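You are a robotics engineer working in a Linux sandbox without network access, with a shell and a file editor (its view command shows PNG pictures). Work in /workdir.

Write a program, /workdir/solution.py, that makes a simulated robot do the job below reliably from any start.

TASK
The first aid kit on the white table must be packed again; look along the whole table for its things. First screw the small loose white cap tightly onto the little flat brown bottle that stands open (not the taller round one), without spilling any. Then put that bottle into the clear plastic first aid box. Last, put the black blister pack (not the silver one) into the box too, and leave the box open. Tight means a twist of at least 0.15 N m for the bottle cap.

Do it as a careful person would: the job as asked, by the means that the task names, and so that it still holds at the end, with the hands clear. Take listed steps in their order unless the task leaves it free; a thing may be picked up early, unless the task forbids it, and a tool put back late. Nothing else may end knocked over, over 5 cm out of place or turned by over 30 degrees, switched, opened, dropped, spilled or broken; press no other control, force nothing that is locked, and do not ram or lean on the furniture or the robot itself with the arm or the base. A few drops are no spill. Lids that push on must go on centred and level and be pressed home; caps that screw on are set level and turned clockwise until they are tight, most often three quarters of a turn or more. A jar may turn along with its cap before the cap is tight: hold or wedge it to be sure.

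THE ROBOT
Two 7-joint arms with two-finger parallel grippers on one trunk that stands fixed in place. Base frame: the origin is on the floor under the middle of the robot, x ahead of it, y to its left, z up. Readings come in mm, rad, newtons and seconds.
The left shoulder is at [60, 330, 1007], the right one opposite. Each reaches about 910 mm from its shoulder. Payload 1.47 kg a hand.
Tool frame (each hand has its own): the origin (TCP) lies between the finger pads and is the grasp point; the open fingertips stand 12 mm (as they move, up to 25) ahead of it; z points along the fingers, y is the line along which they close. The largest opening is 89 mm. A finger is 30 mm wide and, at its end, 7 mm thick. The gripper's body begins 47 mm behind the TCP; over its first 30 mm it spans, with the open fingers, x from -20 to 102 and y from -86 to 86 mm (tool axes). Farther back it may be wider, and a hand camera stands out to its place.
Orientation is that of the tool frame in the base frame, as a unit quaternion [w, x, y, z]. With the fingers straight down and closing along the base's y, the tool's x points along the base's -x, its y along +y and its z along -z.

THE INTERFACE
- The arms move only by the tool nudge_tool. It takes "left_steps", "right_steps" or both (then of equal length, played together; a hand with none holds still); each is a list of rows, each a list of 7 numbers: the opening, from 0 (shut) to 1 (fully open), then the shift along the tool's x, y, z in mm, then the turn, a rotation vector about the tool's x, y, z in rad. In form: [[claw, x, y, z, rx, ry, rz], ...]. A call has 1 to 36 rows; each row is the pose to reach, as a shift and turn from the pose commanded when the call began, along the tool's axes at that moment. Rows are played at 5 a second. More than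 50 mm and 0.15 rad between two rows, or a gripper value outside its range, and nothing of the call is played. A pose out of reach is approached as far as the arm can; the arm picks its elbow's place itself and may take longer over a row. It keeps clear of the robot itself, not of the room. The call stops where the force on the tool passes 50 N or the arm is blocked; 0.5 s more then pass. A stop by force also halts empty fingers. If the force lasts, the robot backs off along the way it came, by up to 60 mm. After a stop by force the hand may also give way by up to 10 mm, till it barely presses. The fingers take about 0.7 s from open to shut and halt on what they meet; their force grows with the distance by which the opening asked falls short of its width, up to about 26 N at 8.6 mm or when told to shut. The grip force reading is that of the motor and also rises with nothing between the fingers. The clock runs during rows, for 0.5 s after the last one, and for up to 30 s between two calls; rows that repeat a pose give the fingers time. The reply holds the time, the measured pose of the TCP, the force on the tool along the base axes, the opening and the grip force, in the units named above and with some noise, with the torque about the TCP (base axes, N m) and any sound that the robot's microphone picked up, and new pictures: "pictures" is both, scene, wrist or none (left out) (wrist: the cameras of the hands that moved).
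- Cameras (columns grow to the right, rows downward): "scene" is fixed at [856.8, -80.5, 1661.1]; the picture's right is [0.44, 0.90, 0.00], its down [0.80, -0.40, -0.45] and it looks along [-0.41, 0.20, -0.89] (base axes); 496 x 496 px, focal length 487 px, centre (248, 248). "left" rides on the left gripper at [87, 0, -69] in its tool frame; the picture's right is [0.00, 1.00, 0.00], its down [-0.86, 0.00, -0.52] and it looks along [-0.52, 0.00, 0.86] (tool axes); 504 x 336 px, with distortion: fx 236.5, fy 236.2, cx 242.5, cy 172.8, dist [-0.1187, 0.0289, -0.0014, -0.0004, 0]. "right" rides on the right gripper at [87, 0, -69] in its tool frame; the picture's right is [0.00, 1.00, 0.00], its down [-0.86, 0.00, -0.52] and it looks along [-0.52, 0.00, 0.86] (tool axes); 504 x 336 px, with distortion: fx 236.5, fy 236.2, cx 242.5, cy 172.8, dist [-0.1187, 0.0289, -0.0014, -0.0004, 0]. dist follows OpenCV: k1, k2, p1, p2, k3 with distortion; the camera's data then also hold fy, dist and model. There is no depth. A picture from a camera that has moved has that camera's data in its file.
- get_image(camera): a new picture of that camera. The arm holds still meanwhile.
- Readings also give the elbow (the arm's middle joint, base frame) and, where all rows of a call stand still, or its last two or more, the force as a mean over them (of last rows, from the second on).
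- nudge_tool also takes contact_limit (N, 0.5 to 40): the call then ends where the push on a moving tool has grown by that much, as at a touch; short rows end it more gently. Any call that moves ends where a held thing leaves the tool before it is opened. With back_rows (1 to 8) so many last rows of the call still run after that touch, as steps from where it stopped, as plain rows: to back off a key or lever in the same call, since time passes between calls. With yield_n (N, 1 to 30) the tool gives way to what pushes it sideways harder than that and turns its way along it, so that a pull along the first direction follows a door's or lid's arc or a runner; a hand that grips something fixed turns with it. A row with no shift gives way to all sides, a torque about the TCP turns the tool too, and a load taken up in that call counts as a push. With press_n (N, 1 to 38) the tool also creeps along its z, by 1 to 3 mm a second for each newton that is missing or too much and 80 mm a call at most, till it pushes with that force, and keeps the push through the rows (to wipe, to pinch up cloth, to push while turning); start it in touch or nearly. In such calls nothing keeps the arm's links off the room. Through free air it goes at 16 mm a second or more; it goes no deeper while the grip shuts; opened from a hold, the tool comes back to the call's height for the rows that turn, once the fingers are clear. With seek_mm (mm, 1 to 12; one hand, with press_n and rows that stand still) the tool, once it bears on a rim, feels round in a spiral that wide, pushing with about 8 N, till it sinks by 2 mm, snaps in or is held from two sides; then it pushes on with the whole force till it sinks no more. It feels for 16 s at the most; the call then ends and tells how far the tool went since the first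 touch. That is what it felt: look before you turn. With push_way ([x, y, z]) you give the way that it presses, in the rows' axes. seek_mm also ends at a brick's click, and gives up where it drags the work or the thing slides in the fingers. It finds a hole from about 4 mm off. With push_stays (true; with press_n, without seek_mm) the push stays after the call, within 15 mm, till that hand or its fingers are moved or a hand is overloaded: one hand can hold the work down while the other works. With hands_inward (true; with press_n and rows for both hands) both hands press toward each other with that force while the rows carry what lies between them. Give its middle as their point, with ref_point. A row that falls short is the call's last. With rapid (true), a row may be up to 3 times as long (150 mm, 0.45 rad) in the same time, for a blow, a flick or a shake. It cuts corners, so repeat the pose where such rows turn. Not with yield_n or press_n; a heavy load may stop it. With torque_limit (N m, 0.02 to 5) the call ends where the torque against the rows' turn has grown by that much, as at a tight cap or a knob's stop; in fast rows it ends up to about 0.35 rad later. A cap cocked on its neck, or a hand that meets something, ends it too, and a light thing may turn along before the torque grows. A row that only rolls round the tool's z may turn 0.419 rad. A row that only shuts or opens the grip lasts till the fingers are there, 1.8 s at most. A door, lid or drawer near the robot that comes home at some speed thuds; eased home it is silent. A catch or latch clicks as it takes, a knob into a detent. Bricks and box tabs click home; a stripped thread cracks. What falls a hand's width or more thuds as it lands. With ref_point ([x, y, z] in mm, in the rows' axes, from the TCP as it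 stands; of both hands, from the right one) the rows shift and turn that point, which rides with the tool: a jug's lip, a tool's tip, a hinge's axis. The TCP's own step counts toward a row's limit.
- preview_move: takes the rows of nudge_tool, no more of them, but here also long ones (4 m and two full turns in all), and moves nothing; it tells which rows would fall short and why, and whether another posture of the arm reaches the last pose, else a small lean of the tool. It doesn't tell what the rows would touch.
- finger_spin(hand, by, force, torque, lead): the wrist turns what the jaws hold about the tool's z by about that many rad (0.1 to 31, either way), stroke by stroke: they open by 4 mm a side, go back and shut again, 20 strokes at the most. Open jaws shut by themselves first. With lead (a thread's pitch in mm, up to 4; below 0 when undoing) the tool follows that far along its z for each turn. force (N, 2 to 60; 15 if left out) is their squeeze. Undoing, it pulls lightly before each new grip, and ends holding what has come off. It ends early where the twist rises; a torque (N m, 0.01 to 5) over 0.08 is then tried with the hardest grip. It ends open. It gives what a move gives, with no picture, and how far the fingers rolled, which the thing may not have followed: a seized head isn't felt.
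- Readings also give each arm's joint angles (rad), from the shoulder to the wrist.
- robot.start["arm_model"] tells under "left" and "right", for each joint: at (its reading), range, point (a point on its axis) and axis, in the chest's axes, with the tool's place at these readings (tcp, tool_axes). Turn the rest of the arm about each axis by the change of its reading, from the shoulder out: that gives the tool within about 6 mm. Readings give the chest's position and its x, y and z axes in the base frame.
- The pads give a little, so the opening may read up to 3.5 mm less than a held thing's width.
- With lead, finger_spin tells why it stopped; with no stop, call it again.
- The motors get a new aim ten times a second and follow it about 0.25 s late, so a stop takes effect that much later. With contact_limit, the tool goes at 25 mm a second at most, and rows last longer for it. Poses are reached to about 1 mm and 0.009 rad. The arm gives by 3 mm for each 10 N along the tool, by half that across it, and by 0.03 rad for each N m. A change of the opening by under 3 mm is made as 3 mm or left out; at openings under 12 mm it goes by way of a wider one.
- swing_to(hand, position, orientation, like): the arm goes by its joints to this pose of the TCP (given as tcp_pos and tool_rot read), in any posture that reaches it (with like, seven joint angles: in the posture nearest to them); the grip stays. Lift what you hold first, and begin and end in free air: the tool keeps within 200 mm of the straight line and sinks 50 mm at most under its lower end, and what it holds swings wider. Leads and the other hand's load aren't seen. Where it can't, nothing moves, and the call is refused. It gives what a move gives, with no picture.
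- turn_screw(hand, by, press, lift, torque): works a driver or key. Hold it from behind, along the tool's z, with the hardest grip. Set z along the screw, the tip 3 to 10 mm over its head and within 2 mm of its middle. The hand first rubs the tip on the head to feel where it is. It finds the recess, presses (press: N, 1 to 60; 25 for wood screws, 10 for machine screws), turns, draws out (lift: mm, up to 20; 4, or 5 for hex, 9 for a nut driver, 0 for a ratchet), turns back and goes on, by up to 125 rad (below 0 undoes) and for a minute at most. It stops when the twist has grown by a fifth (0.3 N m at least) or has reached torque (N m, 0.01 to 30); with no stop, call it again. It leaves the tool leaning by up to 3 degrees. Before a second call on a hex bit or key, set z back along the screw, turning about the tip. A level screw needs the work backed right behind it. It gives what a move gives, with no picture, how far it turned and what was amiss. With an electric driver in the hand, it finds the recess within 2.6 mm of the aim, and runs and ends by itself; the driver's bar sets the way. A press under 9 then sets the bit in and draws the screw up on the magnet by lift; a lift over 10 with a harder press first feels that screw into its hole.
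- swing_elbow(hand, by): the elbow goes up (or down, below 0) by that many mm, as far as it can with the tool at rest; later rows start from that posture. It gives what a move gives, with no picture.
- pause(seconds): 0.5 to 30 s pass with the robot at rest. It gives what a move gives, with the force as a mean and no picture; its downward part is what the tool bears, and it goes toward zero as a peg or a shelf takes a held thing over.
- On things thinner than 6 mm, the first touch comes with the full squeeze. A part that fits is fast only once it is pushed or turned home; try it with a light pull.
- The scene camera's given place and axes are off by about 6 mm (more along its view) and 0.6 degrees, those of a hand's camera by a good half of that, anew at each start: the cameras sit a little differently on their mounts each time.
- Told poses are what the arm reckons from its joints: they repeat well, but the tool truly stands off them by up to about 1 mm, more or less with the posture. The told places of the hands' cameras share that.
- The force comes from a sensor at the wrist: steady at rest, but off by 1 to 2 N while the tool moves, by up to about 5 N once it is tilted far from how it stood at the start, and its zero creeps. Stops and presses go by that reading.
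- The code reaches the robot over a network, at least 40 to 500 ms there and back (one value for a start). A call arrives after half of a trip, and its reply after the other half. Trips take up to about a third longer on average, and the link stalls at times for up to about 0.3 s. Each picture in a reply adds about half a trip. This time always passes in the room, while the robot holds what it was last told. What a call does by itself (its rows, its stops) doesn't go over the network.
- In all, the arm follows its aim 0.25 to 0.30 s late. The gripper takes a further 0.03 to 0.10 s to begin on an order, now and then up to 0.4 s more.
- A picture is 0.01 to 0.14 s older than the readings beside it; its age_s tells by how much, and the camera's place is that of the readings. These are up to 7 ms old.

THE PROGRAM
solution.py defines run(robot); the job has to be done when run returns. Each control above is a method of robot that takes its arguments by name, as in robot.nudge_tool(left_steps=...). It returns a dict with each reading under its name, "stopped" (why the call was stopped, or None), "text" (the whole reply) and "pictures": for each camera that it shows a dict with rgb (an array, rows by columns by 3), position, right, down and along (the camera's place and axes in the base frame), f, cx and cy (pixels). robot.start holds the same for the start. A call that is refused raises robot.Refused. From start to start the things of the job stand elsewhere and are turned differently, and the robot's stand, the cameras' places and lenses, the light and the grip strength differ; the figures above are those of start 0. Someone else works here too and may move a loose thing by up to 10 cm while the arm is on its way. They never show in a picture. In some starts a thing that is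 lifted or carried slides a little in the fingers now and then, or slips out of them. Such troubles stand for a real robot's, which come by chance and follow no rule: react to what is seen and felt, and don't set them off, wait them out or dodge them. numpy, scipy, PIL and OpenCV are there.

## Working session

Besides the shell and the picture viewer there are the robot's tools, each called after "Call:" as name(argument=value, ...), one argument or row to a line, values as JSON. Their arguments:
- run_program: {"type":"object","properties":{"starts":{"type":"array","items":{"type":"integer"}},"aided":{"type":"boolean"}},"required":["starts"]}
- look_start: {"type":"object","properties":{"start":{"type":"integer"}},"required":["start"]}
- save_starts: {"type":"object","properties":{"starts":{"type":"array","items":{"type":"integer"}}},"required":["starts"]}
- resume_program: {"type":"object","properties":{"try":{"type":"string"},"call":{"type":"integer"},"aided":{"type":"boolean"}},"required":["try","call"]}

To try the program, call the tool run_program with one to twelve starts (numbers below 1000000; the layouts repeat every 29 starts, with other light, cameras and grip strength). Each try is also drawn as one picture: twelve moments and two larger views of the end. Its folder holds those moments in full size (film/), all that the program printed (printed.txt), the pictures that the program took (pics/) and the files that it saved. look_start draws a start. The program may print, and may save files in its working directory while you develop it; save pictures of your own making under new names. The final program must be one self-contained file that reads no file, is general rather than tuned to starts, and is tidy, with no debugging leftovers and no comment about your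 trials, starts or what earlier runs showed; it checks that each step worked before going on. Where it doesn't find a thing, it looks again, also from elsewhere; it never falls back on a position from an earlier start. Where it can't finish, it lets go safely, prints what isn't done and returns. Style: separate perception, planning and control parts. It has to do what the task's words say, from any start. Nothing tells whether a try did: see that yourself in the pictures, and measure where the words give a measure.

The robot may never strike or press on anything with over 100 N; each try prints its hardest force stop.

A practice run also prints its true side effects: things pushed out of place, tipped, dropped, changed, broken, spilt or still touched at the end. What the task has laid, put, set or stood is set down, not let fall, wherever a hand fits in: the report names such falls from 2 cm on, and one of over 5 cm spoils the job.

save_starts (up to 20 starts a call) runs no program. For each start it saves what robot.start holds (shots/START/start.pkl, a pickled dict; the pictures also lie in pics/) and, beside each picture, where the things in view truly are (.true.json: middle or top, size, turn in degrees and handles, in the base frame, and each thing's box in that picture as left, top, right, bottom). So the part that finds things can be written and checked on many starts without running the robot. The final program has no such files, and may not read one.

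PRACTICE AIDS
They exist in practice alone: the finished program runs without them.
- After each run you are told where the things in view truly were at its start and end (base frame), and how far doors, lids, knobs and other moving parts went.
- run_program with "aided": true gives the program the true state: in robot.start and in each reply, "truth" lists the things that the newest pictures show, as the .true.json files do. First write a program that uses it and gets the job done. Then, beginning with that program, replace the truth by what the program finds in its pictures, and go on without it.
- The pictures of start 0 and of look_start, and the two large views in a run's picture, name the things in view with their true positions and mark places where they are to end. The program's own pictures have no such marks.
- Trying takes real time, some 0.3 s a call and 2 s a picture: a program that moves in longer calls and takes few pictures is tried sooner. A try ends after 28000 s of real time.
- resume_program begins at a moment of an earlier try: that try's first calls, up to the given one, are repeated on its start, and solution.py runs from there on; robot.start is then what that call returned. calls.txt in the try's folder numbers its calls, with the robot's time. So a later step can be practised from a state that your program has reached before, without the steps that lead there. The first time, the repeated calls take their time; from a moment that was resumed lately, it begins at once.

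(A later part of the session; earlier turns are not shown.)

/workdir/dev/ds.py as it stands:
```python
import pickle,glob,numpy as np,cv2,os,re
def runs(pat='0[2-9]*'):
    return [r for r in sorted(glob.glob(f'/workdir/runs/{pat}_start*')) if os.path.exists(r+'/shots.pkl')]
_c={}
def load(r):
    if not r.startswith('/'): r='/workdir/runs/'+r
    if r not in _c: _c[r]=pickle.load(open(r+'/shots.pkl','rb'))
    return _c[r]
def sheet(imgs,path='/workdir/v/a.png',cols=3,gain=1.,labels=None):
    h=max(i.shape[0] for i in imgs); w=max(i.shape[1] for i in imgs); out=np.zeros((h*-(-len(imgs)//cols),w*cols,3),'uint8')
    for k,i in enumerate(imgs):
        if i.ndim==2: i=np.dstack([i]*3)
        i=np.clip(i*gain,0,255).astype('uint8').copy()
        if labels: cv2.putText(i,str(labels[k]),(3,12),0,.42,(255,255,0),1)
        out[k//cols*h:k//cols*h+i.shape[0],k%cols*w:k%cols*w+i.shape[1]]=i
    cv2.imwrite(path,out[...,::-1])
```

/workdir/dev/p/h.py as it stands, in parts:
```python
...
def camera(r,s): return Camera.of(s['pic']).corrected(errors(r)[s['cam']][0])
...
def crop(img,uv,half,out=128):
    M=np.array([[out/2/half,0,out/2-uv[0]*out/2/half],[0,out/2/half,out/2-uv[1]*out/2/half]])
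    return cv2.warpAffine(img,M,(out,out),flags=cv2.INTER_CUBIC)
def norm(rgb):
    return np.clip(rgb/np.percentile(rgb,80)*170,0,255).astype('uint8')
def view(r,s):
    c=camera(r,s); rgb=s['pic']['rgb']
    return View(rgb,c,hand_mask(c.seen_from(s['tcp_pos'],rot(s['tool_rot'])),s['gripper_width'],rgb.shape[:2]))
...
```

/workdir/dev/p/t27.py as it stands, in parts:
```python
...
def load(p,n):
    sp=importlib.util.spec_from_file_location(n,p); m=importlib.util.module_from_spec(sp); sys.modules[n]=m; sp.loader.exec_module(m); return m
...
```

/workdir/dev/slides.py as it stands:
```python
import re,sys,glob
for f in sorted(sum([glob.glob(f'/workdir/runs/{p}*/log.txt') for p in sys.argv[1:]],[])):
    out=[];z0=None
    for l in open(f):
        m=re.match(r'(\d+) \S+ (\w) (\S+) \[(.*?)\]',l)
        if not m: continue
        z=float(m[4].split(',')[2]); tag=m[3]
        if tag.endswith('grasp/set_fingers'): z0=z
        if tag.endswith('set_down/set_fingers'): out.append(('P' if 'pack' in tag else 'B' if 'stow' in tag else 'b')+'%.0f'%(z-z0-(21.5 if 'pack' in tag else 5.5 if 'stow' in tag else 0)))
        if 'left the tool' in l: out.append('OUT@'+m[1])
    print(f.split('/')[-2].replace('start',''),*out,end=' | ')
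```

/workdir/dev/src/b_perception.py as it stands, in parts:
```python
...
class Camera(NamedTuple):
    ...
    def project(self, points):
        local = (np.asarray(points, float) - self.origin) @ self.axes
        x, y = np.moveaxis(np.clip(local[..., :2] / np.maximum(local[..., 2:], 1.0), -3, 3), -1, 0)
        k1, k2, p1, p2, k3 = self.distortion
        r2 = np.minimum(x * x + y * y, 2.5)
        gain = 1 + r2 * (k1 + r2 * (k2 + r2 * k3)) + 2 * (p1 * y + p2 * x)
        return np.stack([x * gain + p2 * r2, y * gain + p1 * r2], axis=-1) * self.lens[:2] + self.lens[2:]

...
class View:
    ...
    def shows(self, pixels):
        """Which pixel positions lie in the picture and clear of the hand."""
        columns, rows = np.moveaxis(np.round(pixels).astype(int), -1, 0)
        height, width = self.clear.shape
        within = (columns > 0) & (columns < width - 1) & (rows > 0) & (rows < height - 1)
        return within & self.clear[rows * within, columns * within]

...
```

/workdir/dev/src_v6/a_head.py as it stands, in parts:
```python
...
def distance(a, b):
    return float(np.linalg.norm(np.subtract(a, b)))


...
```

Call:
run_program(
  starts=[210,211,212,213,214,215,216,217,218,219,220,221],
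)

```text
start 210: the program ran to its end; ended at 294 s after 161 calls; force stops 0; side effects: none; picture: runs/038_start210/film.png
truly, at the start (base frame, mm): antiseptic bottle middle [540.0, -202.0, 773.0], turned -127.0 degrees; first aid box middle [686.0, 211.0, 770.0], turned 1.0 degrees; blister pack middle [495.0, 320.0, 732.0], turned -126.0 degrees; bottle cap middle [560.0, -110.0, 737.0], turned 0.0 degrees; contents list middle [535.0, -345.0, 731.0], its own corners [[488.0, -422.0, 730.0], [593.0, -415.0, 730.0], [582.0, -268.0, 730.0], [478.0, -275.0, 731.0]], 100% lying open; surgical tape roll middle [639.0, 130.0, 757.0], turned 90.0 degrees; blister pack middle [645.0, -310.0, 732.0], turned 14.0 degrees
truly, at the end (base frame, mm): antiseptic bottle middle [725.0, 138.0, 779.0], turned 1.0 degrees; first aid box middle [686.0, 211.0, 770.0], turned 1.0 degrees; blister pack middle [707.0, 213.0, 738.0], turned -91.0 degrees; contents list middle [535.0, -345.0, 731.0], its own corners [[488.0, -422.0, 730.0], [593.0, -415.0, 730.0], [582.0, -268.0, 730.0], [478.0, -275.0, 731.0]], 100% lying open; rubber stamp middle [500.0, -525.0, 769.0], turned 80.0 degrees; blister pack middle [645.0, -310.0, 732.0], turned 14.0 degrees; gauze bandage middle [644.0, 217.0, 751.0]; tweezer arm middle [657.0, -391.0, 735.0], turned to -0.0 degrees (shut 0.0, open 2.0); cotton wool roll middle [687.0, 288.0, 753.0]; hand gel pump bottle middle [510.0, -615.0, 818.0], turned 100.0 degrees; inspection card middle [605.0, -485.0, 730.0], its own corners [[552.0, -528.0, 730.0], [662.0, -522.0, 730.0], [658.0, -442.0, 730.0], [548.0, -448.0, 730.0]], 100% lying open; tweezers middle [650.0, -390.0, 732.0], turned 84.0 degrees; surgical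 tape roll middle [639.0, 130.0, 757.0], turned 90.0 degrees; Monday lid middle [722.0, -322.0, 754.0], turned to -0.0 degrees (shut 0.0, open 125.0); medicine bottle middle [605.0, -590.0, 798.0], turned 80.0 degrees; bottle cap middle [725.0, 138.0, 819.0], turned 80.0 degrees
truly, parts that move: hand gel pump bottle pump slides from 0 (shut) to 13 (open) mm: -0 at the start, -0 to -0 on the way, -0 at the end; tweezer arm turns from 0 (shut) to 2 (open) degrees: -0 at the start, -0 to -0 on the way, -0 at the end; Monday lid turns from 0 (shut) to 125 (open) degrees: -0 at the start, -0 to -0 on the way, -0 at the end; Tuesday lid turns from 0 (shut) to 125 (open) degrees: -0 at the start, -0 to -0 on the way, -0 at the end; Wednesday lid turns from 0 (shut) to 125 (open) degrees: -0 at the start, -0 to -0 on the way, -0 at the end; Thursday lid turns from 0 (shut) to 125 (open) degrees: -0 at the start, -0 to -0 on the way, -0 at the end; Friday lid turns from 0 (shut) to 125 (open) degrees: -0 at the start, -0 to -0 on the way, -0 at the end; Saturday lid turns from 0 (shut) to 125 (open) degrees: -0 at the start, -0 to -0 on the way, -0 at the end
The cap is tight: 0.24 N m after 352 degrees.
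The kit is packed.

start 211: the program ran to its end; ended at 357 s after 170 calls; force stops 0; side effects: none; picture: runs/038_start211/film.png
truly, at the start (base frame, mm): antiseptic bottle middle [599.0, 179.0, 773.0], turned 52.0 degrees; first aid box middle [786.0, 211.0, 770.0], turned 1.0 degrees; blister pack middle [686.0, 426.0, 732.0], turned -62.0 degrees; bottle cap middle [660.0, -110.0, 737.0], turned 0.0 degrees; surgical tape roll middle [739.0, 130.0, 757.0], turned 90.0 degrees
truly, at the end (base frame, mm): antiseptic bottle middle [825.0, 138.0, 779.0], turned -179.0 degrees; first aid box middle [786.0, 211.0, 770.0], turned 1.0 degrees; blister pack middle [810.0, 213.0, 738.0], turned -89.0 degrees; contents list middle [635.0, -345.0, 731.0], its own corners [[588.0, -422.0, 730.0], [693.0, -415.0, 730.0], [682.0, -268.0, 730.0], [578.0, -275.0, 731.0]], 100% lying open; gauze bandage middle [744.0, 217.0, 751.0]; blister pack middle [745.0, -310.0, 732.0], turned 14.0 degrees; cotton wool roll middle [787.0, 288.0, 753.0]; surgical tape roll middle [739.0, 130.0, 757.0], turned 90.0 degrees
truly, parts that move: tweezer arm turns from 0 (shut) to 2 (open) degrees: -0 at the start, -0 to -0 on the way, -0 at the end; Monday lid turns from 0 (shut) to 125 (open) degrees: -0 at the start, -0 to -0 on the way, -0 at the end; Tuesday lid turns from 0 (shut) to 125 (open) degrees: -0 at the start, -0 to -0 on the way, -0 at the end; Wednesday lid turns from 0 (shut) to 125 (open) degrees: -0 at the start, -0 to -0 on the way, -0 at the end; Thursday lid turns from 0 (shut) to 125 (open) degrees: -0 at the start, -0 to -0 on the way, -0 at the end; Friday lid turns from 0 (shut) to 125 (open) degrees: -0 at the start,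 -0 to -0 on the way, -0 at the end
The cap is tight: 0.25 N m after 353 degrees.
The kit is packed.

start 212: the program ran to its end; ended at 355 s after 178 calls; force stops 0; side effects: none; picture: runs/038_start212/film.png
truly, at the start (base frame, mm): antiseptic bottle middle [632.0, -173.0, 773.0], turned -13.0 degrees; first aid box middle [536.0, 211.0, 770.0], turned 1.0 degrees; blister pack middle [363.0, 403.0, 732.0], turned 61.0 degrees; surgical tape roll middle [489.0, 130.0, 757.0], turned 90.0 degrees; gauze bandage middle [494.0, 217.0, 751.0]; bottle cap middle [410.0, -110.0, 737.0], turned 0.0 degrees; crepe bandage middle [580.0, 48.0, 750.0]; first aid lid middle [536.0, 210.0, 736.0], turned -179.0 degrees; cotton wool roll middle [537.0, 288.0, 753.0]; contents list middle [385.0, -345.0, 731.0], its own corners [[338.0, -422.0, 730.0], [443.0, -415.0, 730.0], [432.0, -268.0, 730.0], [328.0, -275.0, 731.0]], 100% lying open; blister pack middle [495.0, -310.0, 732.0], turned 14.0 degrees
truly, at the end (base frame, mm): antiseptic bottle middle [577.0, 137.0, 779.0], turned -180.0 degrees; first aid box middle [536.0, 211.0, 770.0], turned 1.0 degrees; blister pack middle [559.0, 209.0, 738.0], turned 89.0 degrees; cotton wool roll middle [537.0, 287.0, 753.0]; contents list middle [385.0, -345.0, 731.0], its own corners [[338.0, -422.0, 730.0], [443.0, -415.0, 730.0], [432.0, -268.0, 730.0], [328.0, -275.0, 731.0]], 100% lying open; blister pack middle [495.0, -310.0, 732.0], turned 14.0 degrees; gauze bandage middle [495.0, 217.0, 751.0]; Monday lid middle [572.0, -322.0, 754.0], turned to -0.0 degrees (shut 0.0, open 125.0); tweezer arm middle [507.0, -391.0, 735.0], turned to -0.0 degrees (shut 0.0, open 2.0); bottle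 cap middle [577.0, 137.0, 819.0], turned -82.0 degrees; tweezers middle [500.0, -390.0, 732.0], turned 84.0 degrees; lid middle [455.0, -590.0, 859.0], turned 80.0 degrees; Tuesday lid middle [598.0, -321.0, 754.0], turned to -0.0 degrees (shut 0.0, open 125.0); hand gel pump bottle pump middle [362.0, -625.0, 928.0], slid to -0.0 (shut 0.0, open 13.0); first aid lid middle [536.0, 210.0, 736.0], turned -179.0 degrees; Wednesday lid middle [624.0, -320.0, 754.0], turned to -0.0 degrees (shut 0.0, open 125.0)
truly, parts that move: Monday lid turns from 0 (shut) to 125 (open) degrees: -0 at the start, -0 to -0 on the way, -0 at the end; tweezer arm turns from 0 (shut) to 2 (open) degrees: -0 at the start, -0 to -0 on the way, -0 at the end; Tuesday lid turns from 0 (shut) to 125 (open) degrees: -0 at the start, -0 to -0 on the way, -0 at the end; Wednesday lid turns from 0 (shut) to 125 (open) degrees: -0 at the start, -0 to -0 on the way, -0 at the end; Thursday lid turns from 0 (shut) to 125 (open) degrees: -0 at the start, -0 to -0 on the way, -0 at the end; Saturday lid turns from 0 (shut) to 125 (open) degrees: -0 at the start, -0 to -0 on the way, -0 at the end; Sunday lid turns from 0 (shut) to 125 (open) degrees: -0 at the start, -0 to -0 on the way, -0 at the end; Friday lid turns from 0 (shut) to 125 (open) degrees: -0 at the start, -0 to -0 on the way, -0 at the end
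The cap is tight: 0.26 N m after 351 degrees.
The kit is packed.

start 213: the program ran to its end; ended at 350 s after 163 calls; force stops 0; side effects: none; picture: runs/038_start213/film.png
truly, at the start (base frame, mm): antiseptic bottle middle [589.0, 45.0, 773.0], turned 63.0 degrees; first aid box middle [786.0, 261.0, 770.0], turned 1.0 degrees; blister pack middle [686.0, 478.0, 732.0], turned -67.0 degrees; gauze bandage middle [744.0, 267.0, 751.0]; surgical tape roll middle [739.0, 180.0, 757.0], turned 90.0 degrees; cotton wool roll middle [787.0, 338.0, 753.0]; first aid lid middle [786.0, 260.0, 736.0], turned -179.0 degrees; bottle cap middle [660.0, -60.0, 737.0], turned 0.0 degrees
truly, at the end (base frame, mm): antiseptic bottle middle [826.0, 190.0, 779.0], turned -179.0 degrees; first aid box middle [786.0, 261.0, 770.0], turned 1.0 degrees; blister pack middle [812.0, 261.0, 738.0], turned -89.0 degrees; contents list middle [635.0, -295.0, 731.0], its own corners [[588.0, -372.0, 730.0], [693.0, -365.0, 730.0], [682.0, -218.0, 730.0], [578.0, -225.0, 731.0]], 100% lying open; hand gel pump bottle middle [610.0, -565.0, 818.0], turned 100.0 degrees; inspection card middle [705.0, -435.0, 730.0], its own corners [[652.0, -478.0, 730.0], [762.0, -472.0, 730.0], [758.0, -392.0, 730.0], [648.0, -398.0, 730.0]], 100% lying open; gauze bandage middle [744.0, 267.0, 751.0]; surgical tape roll middle [739.0, 180.0, 757.0], turned 90.0 degrees; blister pack middle [745.0, -260.0, 732.0], turned 14.0 degrees; tweezer arm middle [757.0, -341.0, 735.0], turned to -0.0 degrees (shut 0.0, open 2.0); tweezers middle [750.0, -340.0, 732.0], turned 84.0 degrees; cotton wool roll middle [787.0, 338.0, 753.0]
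truly, parts that move: tweezer arm turns from 0 (shut) to 2 (open) degrees: -0 at the start, -0 to -0 on the way, -0 at the end; Monday lid turns from 0 (shut) to 125 (open) degrees: -0 at the start, -0 to -0 on the way, -0 at the end; Tuesday lid turns from 0 (shut) to 125 (open) degrees: -0 at the start, -0 to -0 on the way, -0 at the end; Wednesday lid turns from 0 (shut) to 125 (open) degrees: -0 at the start, -0 to -0 on the way, -0 at the end; Thursday lid turns from 0 (shut) to 125 (open) degrees: -0 at the start, -0 to -0 on the way, -0 at the end; Friday lid turns from 0 (shut) to 125 (open) degrees: -0 at the start, -0 to -0 on the way, -0 at the end; Saturday lid turns from 0 (shut) to 125 (open) degrees: -0 at the start, -0 to -0 on the way, -0 at the end
The cap is tight: 0.27 N m after 357 degrees.
The kit is packed.

start 214: the program ran to its end; ended at 335 s after 161 calls; force stops 0; side effects: none; picture: runs/038_start214/film.png
truly, at the start (base frame, mm): antiseptic bottle middle [546.0, 108.0, 773.0], turned 72.0 degrees; first aid box middle [736.0, 211.0, 770.0], turned 1.0 degrees; blister pack middle [582.0, 365.0, 732.0], turned 117.0 degrees; cotton wool roll middle [737.0, 288.0, 753.0]; gauze bandage middle [694.0, 217.0, 751.0]; bottle cap middle [610.0, -110.0, 737.0], turned 0.0 degrees; surgical tape roll middle [689.0, 130.0, 757.0], turned 90.0 degrees; first aid lid middle [736.0, 210.0, 736.0], turned -179.0 degrees
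truly, at the end (base frame, mm): antiseptic bottle middle [780.0, 136.0, 779.0], turned -178.0 degrees; first aid box middle [738.0, 211.0, 770.0], turned 2.0 degrees; blister pack middle [760.0, 209.0, 738.0], turned 92.0 degrees; contents list middle [585.0, -345.0, 731.0], its own corners [[538.0, -422.0, 730.0], [643.0, -415.0, 730.0], [632.0, -268.0, 730.0], [528.0, -275.0, 731.0]], 100% lying open; rubber stamp middle [550.0, -525.0, 769.0], turned 80.0 degrees; hand gel pump bottle middle [560.0, -615.0, 818.0], turned 100.0 degrees; blister pack middle [695.0, -310.0, 732.0], turned 14.0 degrees; gauze bandage middle [696.0, 216.0, 751.0]; cotton wool roll middle [738.0, 287.0, 753.0]; surgical tape roll middle [692.0, 129.0, 757.0], turned 91.0 degrees; first aid lid middle [736.0, 210.0, 736.0], turned -179.0 degrees; bottle cap middle [780.0, 136.0, 819.0], turned 63.0 degrees
truly, parts that move: tweezer arm turns from 0 (shut) to 2 (open) degrees: -0 at the start, -0 to -0 on the way, -0 at the end; Sunday lid turns from 0 (shut) to 125 (open) degrees: -0 at the start, -0 to -0 on the way, -0 at the end; Monday lid turns from 0 (shut) to 125 (open) degrees: -0 at the start, -0 to -0 on the way, -0 at the end; Tuesday lid turns from 0 (shut) to 125 (open) degrees: -0 at the start, -0 to -0 on the way, -0 at the end; Wednesday lid turns from 0 (shut) to 125 (open) degrees: -0 at the start, -0 to -0 on the way, -0 at the end; Thursday lid turns from 0 (shut) to 125 (open) degrees: -0 at the start, -0 to -0 on the way, -0 at the end; Friday lid turns from 0 (shut) to 125 (open) degrees: -0 at the start, -0 to -0 on the way, -0 at the end; Saturday lid turns from 0 (shut) to 125 (open) degrees: -0 at the start, -0 to -0 on the way, -0 at the end
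The cap is tight: 0.27 N m after 355 degrees.
The kit is packed.

start 215: the program ran to its end; ended at 361 s after 172 calls; force stops 0; side effects: none; picture: runs/038_start215/film.png
truly, at the start (base frame, mm): antiseptic bottle middle [518.0, 123.0, 773.0], turned 92.0 degrees; first aid box middle [636.0, 211.0, 770.0], turned 1.0 degrees; blister pack middle [455.0, 396.0, 732.0], turned 61.0 degrees; bottle cap middle [510.0, -110.0, 737.0], turned 0.0 degrees; gauze bandage middle [594.0, 217.0, 751.0]; surgical tape roll middle [589.0, 130.0, 757.0], turned 90.0 degrees; cotton wool roll middle [637.0, 288.0, 753.0]; first aid lid middle [636.0, 210.0, 736.0], turned -179.0 degrees
truly, at the end (base frame, mm): antiseptic bottle middle [675.0, 136.0, 779.0], turned -179.0 degrees; first aid box middle [636.0, 211.0, 770.0], turned 1.0 degrees; blister pack middle [659.0, 211.0, 738.0], turned 92.0 degrees; contents list middle [485.0, -345.0, 731.0], its own corners [[438.0, -422.0, 730.0], [543.0, -415.0, 730.0], [532.0, -268.0, 730.0], [428.0, -275.0, 731.0]], 100% lying open; blister pack middle [595.0, -310.0, 732.0], turned 14.0 degrees; gauze bandage middle [594.0, 217.0, 751.0]; rubber stamp middle [450.0, -525.0, 769.0], turned 80.0 degrees; cotton wool roll middle [637.0, 288.0, 753.0]; tweezer arm middle [607.0, -391.0, 735.0], turned to -0.0 degrees (shut 0.0, open 2.0); inspection card middle [555.0, -485.0, 730.0], its own corners [[502.0, -528.0, 730.0], [612.0, -522.0, 730.0], [608.0, -442.0, 730.0], [498.0, -448.0, 730.0]], 100% lying open; surgical tape roll middle [589.0, 130.0, 757.0], turned 90.0 degrees; bottle cap middle [675.0, 136.0, 819.0], turned 78.0 degrees; hand gel pump bottle middle [460.0, -615.0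, 818.0], turned 100.0 degrees; first aid lid middle [636.0, 210.0, 736.0], turned -179.0 degrees; medicine bottle middle [555.0, -590.0, 798.0], turned 80.0 degrees; wipe sachet middle [744.0, 307.0, 732.0]
truly, parts that move: tweezer arm turns from 0 (shut) to 2 (open) degrees: -0 at the start, -0 to -0 on the way, -0 at the end; Monday lid turns from 0 (shut) to 125 (open) degrees: -0 at the start, -0 to -0 on the way, -0 at the end; Tuesday lid turns from 0 (shut) to 125 (open) degrees: -0 at the start, -0 to -0 on the way, -0 at the end; Wednesday lid turns from 0 (shut) to 125 (open) degrees: -0 at the start, -0 to -0 on the way, -0 at the end; Thursday lid turns from 0 (shut) to 125 (open) degrees: -0 at the start, -0 to -0 on the way, -0 at the end; Friday lid turns from 0 (shut) to 125 (open) degrees: -0 at the start, -0 to -0 on the way, -0 at the end; Saturday lid turns from 0 (shut) to 125 (open) degrees: -0 at the start, -0 to -0 on the way, -0 at the end; Sunday lid turns from 0 (shut) to 125 (open) degrees: -0 at the start, -0 to -0 on the way, -0 at the end
The cap is tight: 0.23 N m after 352 degrees.
The kit is packed.

start 216: the program ran to its end; ended at 349 s after 162 calls; force stops 0; side effects: none; picture: runs/038_start216/film.png
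truly, at the start (base frame, mm): antiseptic bottle middle [634.0, -39.0, 773.0], turned -149.0 degrees; first aid box middle [736.0, 211.0, 770.0], turned 1.0 degrees; blister pack middle [572.0, 307.0, 732.0], turned 116.0 degrees; surgical tape roll middle [689.0, 130.0, 757.0], turned 90.0 degrees; gauze bandage middle [694.0, 217.0, 751.0]; cotton wool roll middle [737.0, 288.0, 753.0]; first aid lid middle [736.0, 210.0, 736.0], turned -179.0 degrees; bottle cap middle [610.0, -110.0, 737.0], turned 0.0 degrees
truly, at the end (base frame, mm): antiseptic bottle middle [774.0, 137.0, 779.0], turned 2.0 degrees; first aid box middle [736.0, 211.0, 770.0], turned 1.0 degrees; blister pack middle [757.0, 210.0, 738.0], turned 92.0 degrees; contents list middle [585.0, -345.0, 731.0], its own corners [[538.0, -422.0, 730.0], [643.0, -415.0, 730.0], [632.0, -268.0, 730.0], [528.0, -275.0, 731.0]], 100% lying open; rubber stamp middle [550.0, -525.0, 769.0], turned 80.0 degrees; lid middle [655.0, -590.0, 859.0], turned 80.0 degrees; hand gel pump bottle middle [560.0, -615.0, 818.0], turned 100.0 degrees; blister pack middle [695.0, -310.0, 732.0], turned 14.0 degrees; gauze bandage middle [694.0, 217.0, 751.0]; inspection card middle [655.0, -485.0, 730.0], its own corners [[602.0, -528.0, 730.0], [712.0, -522.0, 730.0], [708.0, -442.0, 730.0], [598.0, -448.0, 730.0]], 100% lying open; tweezer arm middle [707.0, -391.0, 735.0], turned to -0.0 degrees (shut 0.0, open 2.0); cotton wool roll middle [737.0, 288.0, 753.0]; tweezers middle [700.0, -390.0, 732.0], turned 84.0 degrees; surgical tape roll middle [689.0, 130.0, 757.0], turned 90.0 degrees; medicine bottle middle [655.0, -590.0, 798.0], turned 80.0 degrees; Monday lid middle [772.0, -322.0, 754.0], turned to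 -0.0 degrees (shut 0.0, open 125.0)
truly, parts that move: hand gel pump bottle pump slides from 0 (shut) to 13 (open) mm: -0 at the start, -0 to -0 on the way, -0 at the end; tweezer arm turns from 0 (shut) to 2 (open) degrees: -0 at the start, -0 to -0 on the way, -0 at the end; Monday lid turns from 0 (shut) to 125 (open) degrees: -0 at the start, -0 to -0 on the way, -0 at the end; Tuesday lid turns from 0 (shut) to 125 (open) degrees: -0 at the start, -0 to -0 on the way, -0 at the end; Wednesday lid turns from 0 (shut) to 125 (open) degrees: -0 at the start, -0 to -0 on the way, -0 at the end; Thursday lid turns from 0 (shut) to 125 (open) degrees: -0 at the start, -0 to -0 on the way, -0 at the end; Friday lid turns from 0 (shut) to 125 (open) degrees: -0 at the start, -0 to -0 on the way, -0 at the end; Saturday lid turns from 0 (shut) to 125 (open) degrees: -0 at the start, -0 to -0 on the way, -0 at the end
The cap is tight: 0.24 N m after 353 degrees.
The kit is packed.

start 217: the program ran to its end; ended at 365 s after 240 calls; force stops 0; side effects: antiseptic bottle was dropped, not set down; antiseptic bottle was let fall 7 cm into its place; picture: runs/038_start217/film.png
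truly, at the start (base frame, mm): antiseptic bottle middle [738.0, -235.0, 773.0], turned 69.0 degrees; first aid box middle [786.0, 211.0, 770.0], turned 1.0 degrees; blister pack middle [607.0, 347.0, 732.0], turned 152.0 degrees; surgical tape roll middle [739.0, 130.0, 757.0], turned 90.0 degrees; gauze bandage middle [744.0, 217.0, 751.0]
truly, at the end (base frame, mm): antiseptic bottle middle [721.0, -16.0, 756.0], turned -46.0 degrees; first aid box middle [786.0, 211.0, 770.0], turned 1.0 degrees; blister pack middle [607.0, 347.0, 732.0], turned 152.0 degrees; contents list middle [635.0, -345.0, 731.0], its own corners [[588.0, -422.0, 730.0], [693.0, -415.0, 730.0], [682.0, -268.0, 730.0], [578.0, -275.0, 731.0]], 100% lying open; rubber stamp middle [600.0, -525.0, 769.0], turned 80.0 degrees; gauze bandage middle [744.0, 217.0, 751.0]; blister pack middle [745.0, -310.0, 732.0], turned 14.0 degrees; inspection card middle [705.0, -485.0, 730.0], its own corners [[652.0, -528.0, 730.0], [762.0, -522.0, 730.0], [758.0, -442.0, 730.0], [648.0, -448.0, 730.0]], 100% lying open; tweezer arm middle [757.0, -391.0, 735.0], turned to -0.0 degrees (shut 0.0, open 2.0); tweezers middle [750.0, -390.0, 732.0], turned 84.0 degrees; cotton wool roll middle [787.0, 288.0, 753.0]; surgical tape roll middle [739.0, 130.0, 757.0], turned 90.0 degrees
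truly, parts that move: hand gel pump bottle pump slides from 0 (shut) to 13 (open) mm: -0 at the start, -0 to -0 on the way, -0 at the end; tweezer arm turns from 0 (shut) to 2 (open) degrees: -0 at the start, -0 to -0 on the way, -0 at the end; Monday lid turns from 0 (shut) to 125 (open) degrees: -0 at the start, -0 to -0 on the way, -0 at the end; Tuesday lid turns from 0 (shut) to 125 (open) degrees: -0 at the start, -0 to -0 on the way, -0 at the end; Wednesday lid turns from 0 (shut) to 125 (open) degrees: -0 at the start, -0 to -0 on the way, -0 at the end; Thursday lid turns from 0 (shut) to 125 (open) degrees: -0 at the start, -0 to -0 on the way, -0 at the end; Friday lid turns from 0 (shut) to 125 (open) degrees: -0 at the start, -0 to -0 on the way, -0 at the end; Saturday lid turns from 0 (shut) to 125 (open) degrees: -0 at the start, -0 to -0 on the way, -0 at the end
The cap is tight: 0.23 N m after 350 degrees.
Attempt 1: the flat brown bottle slipped out of the fingers.
Attempt 2: the flat brown bottle slipped out of the fingers.
Attempt 3: the flat brown bottle could not be found.
Attempt 4: the flat brown bottle could not be found.
Attempt 5: the flat brown bottle could not be found.
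Not done: put the bottle into the box; put the black blister pack into the box.

start 218: the program ran to its end; ended at 298 s after 160 calls; force stops 0; side effects: none; picture: runs/038_start218/film.png
truly, at the start (base frame, mm): antiseptic bottle middle [595.0, 226.0, 773.0], turned -52.0 degrees; first aid box middle [736.0, 211.0, 770.0], turned 1.0 degrees; blister pack middle [556.0, 392.0, 732.0], turned -113.0 degrees; bottle cap middle [610.0, -110.0, 737.0], turned 0.0 degrees; surgical tape roll middle [689.0, 130.0, 757.0], turned 90.0 degrees; contents list middle [585.0, -345.0, 731.0], its own corners [[538.0, -422.0, 730.0], [643.0, -415.0, 730.0], [632.0, -268.0, 730.0], [528.0, -275.0, 731.0]], 100% lying open; crepe bandage middle [780.0, 48.0, 750.0]; cotton wool roll middle [737.0, 288.0, 753.0]; gauze bandage middle [694.0, 217.0, 751.0]
truly, at the end (base frame, mm): antiseptic bottle middle [774.0, 138.0, 779.0], turned 1.0 degrees; first aid box middle [736.0, 211.0, 770.0], turned 1.0 degrees; blister pack middle [757.0, 213.0, 738.0], turned -90.0 degrees; contents list middle [585.0, -345.0, 731.0], its own corners [[538.0, -422.0, 730.0], [643.0, -415.0, 730.0], [632.0, -268.0, 730.0], [528.0, -275.0, 731.0]], 100% lying open; rubber stamp middle [550.0, -525.0, 769.0], turned 80.0 degrees; hand gel pump bottle middle [560.0, -615.0, 818.0], turned 100.0 degrees; gauze bandage middle [694.0, 217.0, 751.0]; blister pack middle [695.0, -310.0, 732.0], turned 14.0 degrees; cotton wool roll middle [737.0, 288.0, 753.0]; surgical tape roll middle [689.0, 130.0, 757.0], turned 90.0 degrees; Monday lid middle [772.0, -322.0, 754.0], turned to -0.0 degrees (shut 0.0, open 125.0); first aid lid middle [736.0, 210.0,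 736.0], turned -179.0 degrees; bottle cap middle [774.0, 138.0, 819.0], turned 69.0 degrees
truly, parts that move: tweezer arm turns from 0 (shut) to 2 (open) degrees: -0 at the start, -0 to -0 on the way, -0 at the end; Monday lid turns from 0 (shut) to 125 (open) degrees: -0 at the start, -0 to -0 on the way, -0 at the end; Tuesday lid turns from 0 (shut) to 125 (open) degrees: -0 at the start, -0 to -0 on the way, -0 at the end; Wednesday lid turns from 0 (shut) to 125 (open) degrees: -0 at the start, -0 to -0 on the way, -0 at the end; Thursday lid turns from 0 (shut) to 125 (open) degrees: -0 at the start, -0 to -0 on the way, -0 at the end; Friday lid turns from 0 (shut) to 125 (open) degrees: -0 at the start, -0 to -0 on the way, -0 at the end; Saturday lid turns from 0 (shut) to 125 (open) degrees: -0 at the start, -0 to -0 on the way, -0 at the end; hand gel pump bottle pump slides from 0 (shut) to 13 (open) mm: -0 at the start, -0 to -0 on the way, -0 at the end
The cap is tight: 0.23 N m after 351 degrees.
The kit is packed.

start 219: the program ran to its end; ended at 332 s after 170 calls; force stops 0; side effects: none; picture: runs/038_start219/film.png
truly, at the start (base frame, mm): antiseptic bottle middle [749.0, 31.0, 773.0], turned 121.0 degrees; first aid box middle [786.0, 211.0, 770.0], turned 1.0 degrees; blister pack middle [623.0, 302.0, 732.0], turned 176.0 degrees; surgical tape roll middle [739.0, 130.0, 757.0], turned 90.0 degrees
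truly, at the end (base frame, mm): antiseptic bottle middle [826.0, 138.0, 779.0], turned 180.0 degrees; first aid box middle [786.0, 211.0, 770.0], turned 1.0 degrees; blister pack middle [813.0, 213.0, 738.0], turned -180.0 degrees; contents list middle [635.0, -345.0, 731.0], its own corners [[588.0, -422.0, 730.0], [693.0, -415.0, 730.0], [682.0, -268.0, 730.0], [578.0, -275.0, 731.0]], 100% lying open; hand gel pump bottle pump middle [612.0, -625.0, 928.0], slid to -0.0 (shut 0.0, open 13.0); rubber stamp middle [600.0, -525.0, 769.0], turned 80.0 degrees; hand gel pump bottle middle [610.0, -615.0, 818.0], turned 100.0 degrees; lid middle [705.0, -590.0, 859.0], turned 80.0 degrees; blister pack middle [745.0, -310.0, 732.0], turned 14.0 degrees; gauze bandage middle [744.0, 217.0, 751.0]; inspection card middle [705.0, -485.0, 730.0], its own corners [[652.0, -528.0, 730.0], [762.0, -522.0, 730.0], [758.0, -442.0, 730.0], [648.0, -448.0, 730.0]], 100% lying open; tweezer arm middle [757.0, -391.0, 735.0], turned to -0.0 degrees (shut 0.0, open 2.0); tweezers middle [750.0, -390.0, 732.0], turned 84.0 degrees; cotton wool roll middle [787.0, 288.0, 753.0]; surgical tape roll middle [739.0, 130.0, 757.0], turned 90.0 degrees
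truly, parts that move: hand gel pump bottle pump slides from 0 (shut) to 13 (open) mm: -0 at the start, -0 to -0 on the way, -0 at the end; tweezer arm turns from 0 (shut) to 2 (open) degrees: -0 at the start, -0 to -0 on the way, -0 at the end; Monday lid turns from 0 (shut) to 125 (open) degrees: -0 at the start, -0 to -0 on the way, -0 at the end; Tuesday lid turns from 0 (shut) to 125 (open) degrees: -0 at the start, -0 to -0 on the way, -0 at the end; Wednesday lid turns from 0 (shut) to 125 (open) degrees: -0 at the start, -0 to -0 on the way, -0 at the end; Thursday lid turns from 0 (shut) to 125 (open) degrees: -0 at the start, -0 to -0 on the way, -0 at the end; Friday lid turns from 0 (shut) to 125 (open) degrees: -0 at the start, -0 to -0 on the way, -0 at the end
The cap is tight: 0.27 N m after 356 degrees.
The kit is packed.

start 220: the program ran to its end; ended at 368 s after 173 calls; force stops 0; side effects: none; picture: runs/038_start220/film.png
truly, at the start (base frame, mm): antiseptic bottle middle [624.0, 152.0, 773.0], turned -146.0 degrees; first aid box middle [786.0, 211.0, 770.0], turned 1.0 degrees; blister pack middle [617.0, 334.0, 732.0], turned 137.0 degrees; bottle cap middle [660.0, -110.0, 737.0], turned 0.0 degrees
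truly, at the end (base frame, mm): antiseptic bottle middle [822.0, 141.0, 779.0], turned 1.0 degrees; first aid box middle [786.0, 211.0, 770.0], turned 1.0 degrees; blister pack middle [810.0, 216.0, 738.0], turned 179.0 degrees; contents list middle [635.0, -345.0, 731.0], its own corners [[588.0, -422.0, 730.0], [693.0, -415.0, 730.0], [682.0, -268.0, 730.0], [578.0, -275.0, 731.0]], 100% lying open; blister pack middle [745.0, -310.0, 732.0], turned 14.0 degrees; gauze bandage middle [744.0, 217.0, 751.0]; cotton wool roll middle [787.0, 288.0, 753.0]; surgical tape roll middle [739.0, 130.0, 757.0], turned 90.0 degrees
truly, parts that move: tweezer arm turns from 0 (shut) to 2 (open) degrees: -0 at the start, -0 to -0 on the way, -0 at the end; Monday lid turns from 0 (shut) to 125 (open) degrees: -0 at the start, -0 to -0 on the way, -0 at the end; Tuesday lid turns from 0 (shut) to 125 (open) degrees: -0 at the start, -0 to -0 on the way, -0 at the end; Wednesday lid turns from 0 (shut) to 125 (open) degrees: -0 at the start, -0 to -0 on the way, -0 at the end; Thursday lid turns from 0 (shut) to 125 (open) degrees: -0 at the start, -0 to -0 on the way, -0 at the end; Friday lid turns from 0 (shut) to 125 (open) degrees: -0 at the start, -0 to -0 on the way, -0 at the end; Saturday lid turns from 0 (shut) to 125 (open) degrees: -0 at the start, -0 to -0 on the way, -0 at the end; Sunday lid turns from 0 (shut) to 125 (open) degrees: -0 at the start, -0 to -0 on the way, -0 at the end
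The cap is tight: 0.25 N m after 356 degrees.
The kit is packed.

start 221: the program ran to its end; ended at 304 s after 162 calls; force stops 0; side effects: none; picture: runs/038_start221/film.png
truly, at the start (base frame, mm): antiseptic bottle middle [535.0, 202.0, 773.0], turned -142.0 degrees; first aid box middle [686.0, 211.0, 770.0], turned 1.0 degrees; blister pack middle [488.0, 377.0, 732.0], turned -151.0 degrees; bottle cap middle [560.0, -110.0, 737.0], turned 0.0 degrees; surgical tape roll middle [639.0, 130.0, 757.0], turned 90.0 degrees; crepe bandage middle [730.0, 48.0, 750.0]; contents list middle [535.0, -345.0, 731.0], its own corners [[488.0, -422.0, 730.0], [593.0, -415.0, 730.0], [582.0, -268.0, 730.0], [478.0, -275.0, 731.0]], 100% lying open; blister pack middle [645.0, -310.0, 732.0], turned 14.0 degrees; gauze bandage middle [644.0, 217.0, 751.0]; cotton wool roll middle [687.0, 288.0, 753.0]
truly, at the end (base frame, mm): antiseptic bottle middle [725.0, 136.0, 779.0], turned 1.0 degrees; first aid box middle [686.0, 211.0, 770.0], turned 1.0 degrees; blister pack middle [706.0, 212.0, 738.0], turned -178.0 degrees; contents list middle [535.0, -345.0, 731.0], its own corners [[488.0, -422.0, 730.0], [593.0, -415.0, 730.0], [582.0, -268.0, 730.0], [478.0, -275.0, 731.0]], 100% lying open; rubber stamp middle [500.0, -525.0, 769.0], turned 80.0 degrees; gauze bandage middle [644.0, 217.0, 751.0]; cotton wool roll middle [687.0, 288.0, 753.0]; hand gel pump bottle middle [510.0, -615.0, 818.0], turned 100.0 degrees; inspection card middle [605.0, -485.0, 730.0], its own corners [[552.0, -528.0, 730.0], [662.0, -522.0, 730.0], [658.0, -442.0, 730.0], [548.0, -448.0, 730.0]], 100% lying open; surgical tape roll middle [639.0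, 130.0, 757.0], turned 90.0 degrees; first aid lid middle [686.0, 210.0, 736.0], turned -179.0 degrees; bottle cap middle [725.0, 136.0, 819.0], turned 77.0 degrees
truly, parts that move: tweezer arm turns from 0 (shut) to 2 (open) degrees: -0 at the start, -0 to -0 on the way, -0 at the end; Monday lid turns from 0 (shut) to 125 (open) degrees: -0 at the start, -0 to -0 on the way, -0 at the end; Tuesday lid turns from 0 (shut) to 125 (open) degrees: -0 at the start, -0 to -0 on the way, -0 at the end; Wednesday lid turns from 0 (shut) to 125 (open) degrees: -0 at the start, -0 to -0 on the way, -0 at the end; Thursday lid turns from 0 (shut) to 125 (open) degrees: -0 at the start, -0 to -0 on the way, -0 at the end; Friday lid turns from 0 (shut) to 125 (open) degrees: -0 at the start, -0 to -0 on the way, -0 at the end; Saturday lid turns from 0 (shut) to 125 (open) degrees: -0 at the start, -0 to -0 on the way, -0 at the end; Sunday lid turns from 0 (shut) to 125 (open) degrees: -0 at the start, -0 to -0 on the way, -0 at the end
The cap is tight: 0.27 N m after 354 degrees.
The kit is packed.
```

```bash
cd /workdir; grep -n -B7 -A3 "left the tool" runs/038_start217/log.txt | sed 's/persist\///; s/ q\[[^]]*\]//' | cut -c1-175; grep "# locate bottle" runs/038_start217/log.txt | cut -c1-60 | tr -s ' ' | tr '\n' ';'; python3 dev/slides.py 037 038
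```

```text
112-    # locate bottle  [571.8, -24.7, 116.8]  0.2s
113-95 174.3 l stow_bottle/transfer/close_on/grasp/move [571.1,-22.7,793.0] y-63 t22 F[-0.1,-0.3,-0.3] Tz0.01 w54.1/0.0 e229  
114-96 175.7 l stow_bottle/transfer/close_on/grasp/set_fingers [571.4,-22.6,792.1] y-63 t22 F[-0.1,-0.1,-0.3] Tz0.01 w36.1/0.0 e229  
115-97 177.6 l stow_bottle/transfer/close_on/grasp/set_fingers [571.1,-23.0,792.5] y-63 t22 F[-0.3,-0.2,-0.3] Tz0.02 w28.1/17.0 e230  
116-98 179.1 l stow_bottle/transfer/carry/carry [570.6,-22.8,798.5] y-63 t22 F[-0.3,-0.3,-0.8] Tz0.02 w28.1/15.8 e230  
117-99 180.1 l stow_bottle/transfer/carry/carry [572.6,-22.3,798.7] y-65 t22 F[0.1,0.1,1.7] Tz0.01 w28.1/15.5 e232  
118-100 182.1 l stow_bottle/transfer/carry/carry [647.4,26.3,796.2] y-45 t22 F[-0.5,0.1,0.5] Tz0.02 w28.1/16.4 e219  
119:101 183.4 l stow_bottle/transfer/carry/carry [646.8,25.6,850.1] y-45 t22 F[-0.2,-0.1,-0.6] Tz0.01 w24.4/0.1 e228  hand): the held thing left the tool; the commanded pose i
120-102 184.8 l stow_bottle/transfer/carry/carry/set_fingers [646.8,25.6,850.1] y-45 t22 F[-0.4,-0.1,-0.5] Tz0.02 w24.4/0.1 e228  
121-    # PRINT Attempt 1: the flat brown bottle slipped out of the fingers.
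122-103 186.4 l let_go/set_fingers [646.8,25.6,850.1] y-45 t22 F[-0.4,-0.1,-0.6] Tz0.02 w46.5/0.0 e228  
--
159-    # locate bottle  [648.6, 23.9, 136.6]  0.2s
160-134 230.6 l stow_bottle/transfer/close_on/grasp/move [647.5,25.2,802.6] y-43 t22 F[-0.1,-0.2,-0.4] Tz0.02 w53.6/0.0 e239  
161-135 232.0 l stow_bottle/transfer/close_on/grasp/set_fingers [647.5,25.2,802.7] y-43 t22 F[-0.2,-0.1,-0.3] Tz0.02 w35.6/0.1 e239  
162-136 233.9 l stow_bottle/transfer/close_on/grasp/set_fingers [646.5,25.6,802.7] y-43 t22 F[-0.1,-0.4,2.2] Tz0.02 w28.1/16.3 e239  
163-137 234.9 l stow_bottle/transfer/carry/carry [647.6,25.1,807.0] y-43 t22 F[0.0,-0.2,-0.9] Tz0.02 w28.1/16.5 e239  
164-138 235.9 l stow_bottle/transfer/carry/carry [647.3,27.2,808.1] y-45 t22 F[-0.2,-0.1,-0.8] Tz0.02 w28.1/16.6 e243  
165-139 236.8 l stow_bottle/transfer/carry/carry [660.3,34.2,807.6] y-42 t22 F[-0.3,-0.1,-0.9] Tz0.04 w28.1/17.4 e241  
166:140 238.7 l stow_bottle/transfer/carry/carry [659.4,34.4,904.3] y-41 t22 F[-0.2,-0.3,0.0] Tz0.02 w23.9/0.0 e254  hand): the held thing left the tool; the commanded pose is
167-141 240.1 l stow_bottle/transfer/carry/carry/set_fingers [659.3,34.6,904.3] y-41 t22 F[0.0,-0.1,-0.5] Tz0.01 w23.9/0.0 e254  
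168-    # PRINT Attempt 2: the flat brown bottle slipped out of the fingers.
169-142 241.5 l let_go/park/withdraw/move [579.8,73.4,979.6] y-41 t22 F[-0.3,0.0,-0.6] Tz0.02 w23.9/0.0 e294  
 # locate bottle [738.6, -233.8, 69.3] 1.2s; # locate bottle [737.9, -233.0, 67.7] 0.4s; # locate bottle [738.0, -232.7, 67.8] 0.3s; # locate bottle [571.4, -21.9, 115.3] 0.3s; # locate bottle [571.9, -23.5, 116.5] 0.3s; # locate bottle in None 0.0s; # locate bottle [571.8, -24.5, 117.1] 0.3s; # locate bottle [571.8, -24.7, 116.8] 0.2s; # locate bottle [648.8, 25.1, 135.2] 2.2s; # locate bottle in None 0.0s; # locate bottle [648.6, 24.2, 136.9] 0.3s; # locate bottle [648.6, 23.9, 136.6] 0.2s; # locate bottle None 2.7s; # locate bottle in None 0.0s; # locate bottle None 6.1s; # locate bottle in None 0.0s; # locate bottle None 2.5s; # locate bottle in None 0.0s; # locate bottle None 6.2s; # locate bottle in None 0.0s; # locate bottle None 2.5s; # locate bottle in None 0.0s; # locate bottle None 6.6s; # locate bottle in None 0.0s;037_200 b5 B7 P0 | 037_205 B1 | 038_210 b0 B0 P-0 | 038_211 b6 B0 P1 | 038_212 b0 B0 P-0 | 038_213 b5 B-1 P-0 | 038_214 b5 B6 P1 | 038_215 b1 B1 P0 | 038_216 b2 B0 P1 | 038_217 b6 OUT@101 OUT@140 | 038_218 b4 B1 P1 | 038_219 b3 B3 P2 | 038_220 b-0 B0 P0 | 038_221 b0 B0 P1 | 
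```

```bash
cd /workdir/dev; cat > p/t32.py <<'E'
exec(open('/workdir/dev/p/h.py').read())
r='/workdir/runs/038_start217'; S=[s for s in ds.load(r)['shots'] if s['n']>141][:14]; C=[];L=[]
for s in S:
    v=view(r,s); c=np.array([721,-16,756.]); uv=v.camera.project(c[None])[0]
    if v.shows(uv[None])[0]:
        d=distance(v.camera.origin,c); C.append(np.vstack([crop(norm(s['pic']['rgb']),uv,236*80/d,150),np.dstack([crop(v.brown*255,uv,236*80/d,150)]*3)])); L.append(f"{s['n']} {s['cam'][0]} d{d:.0f}")
ds.sheet(C[:8],cols=8,labels=L)
E
python3 p/t32.py
```

```text
(no output)
```

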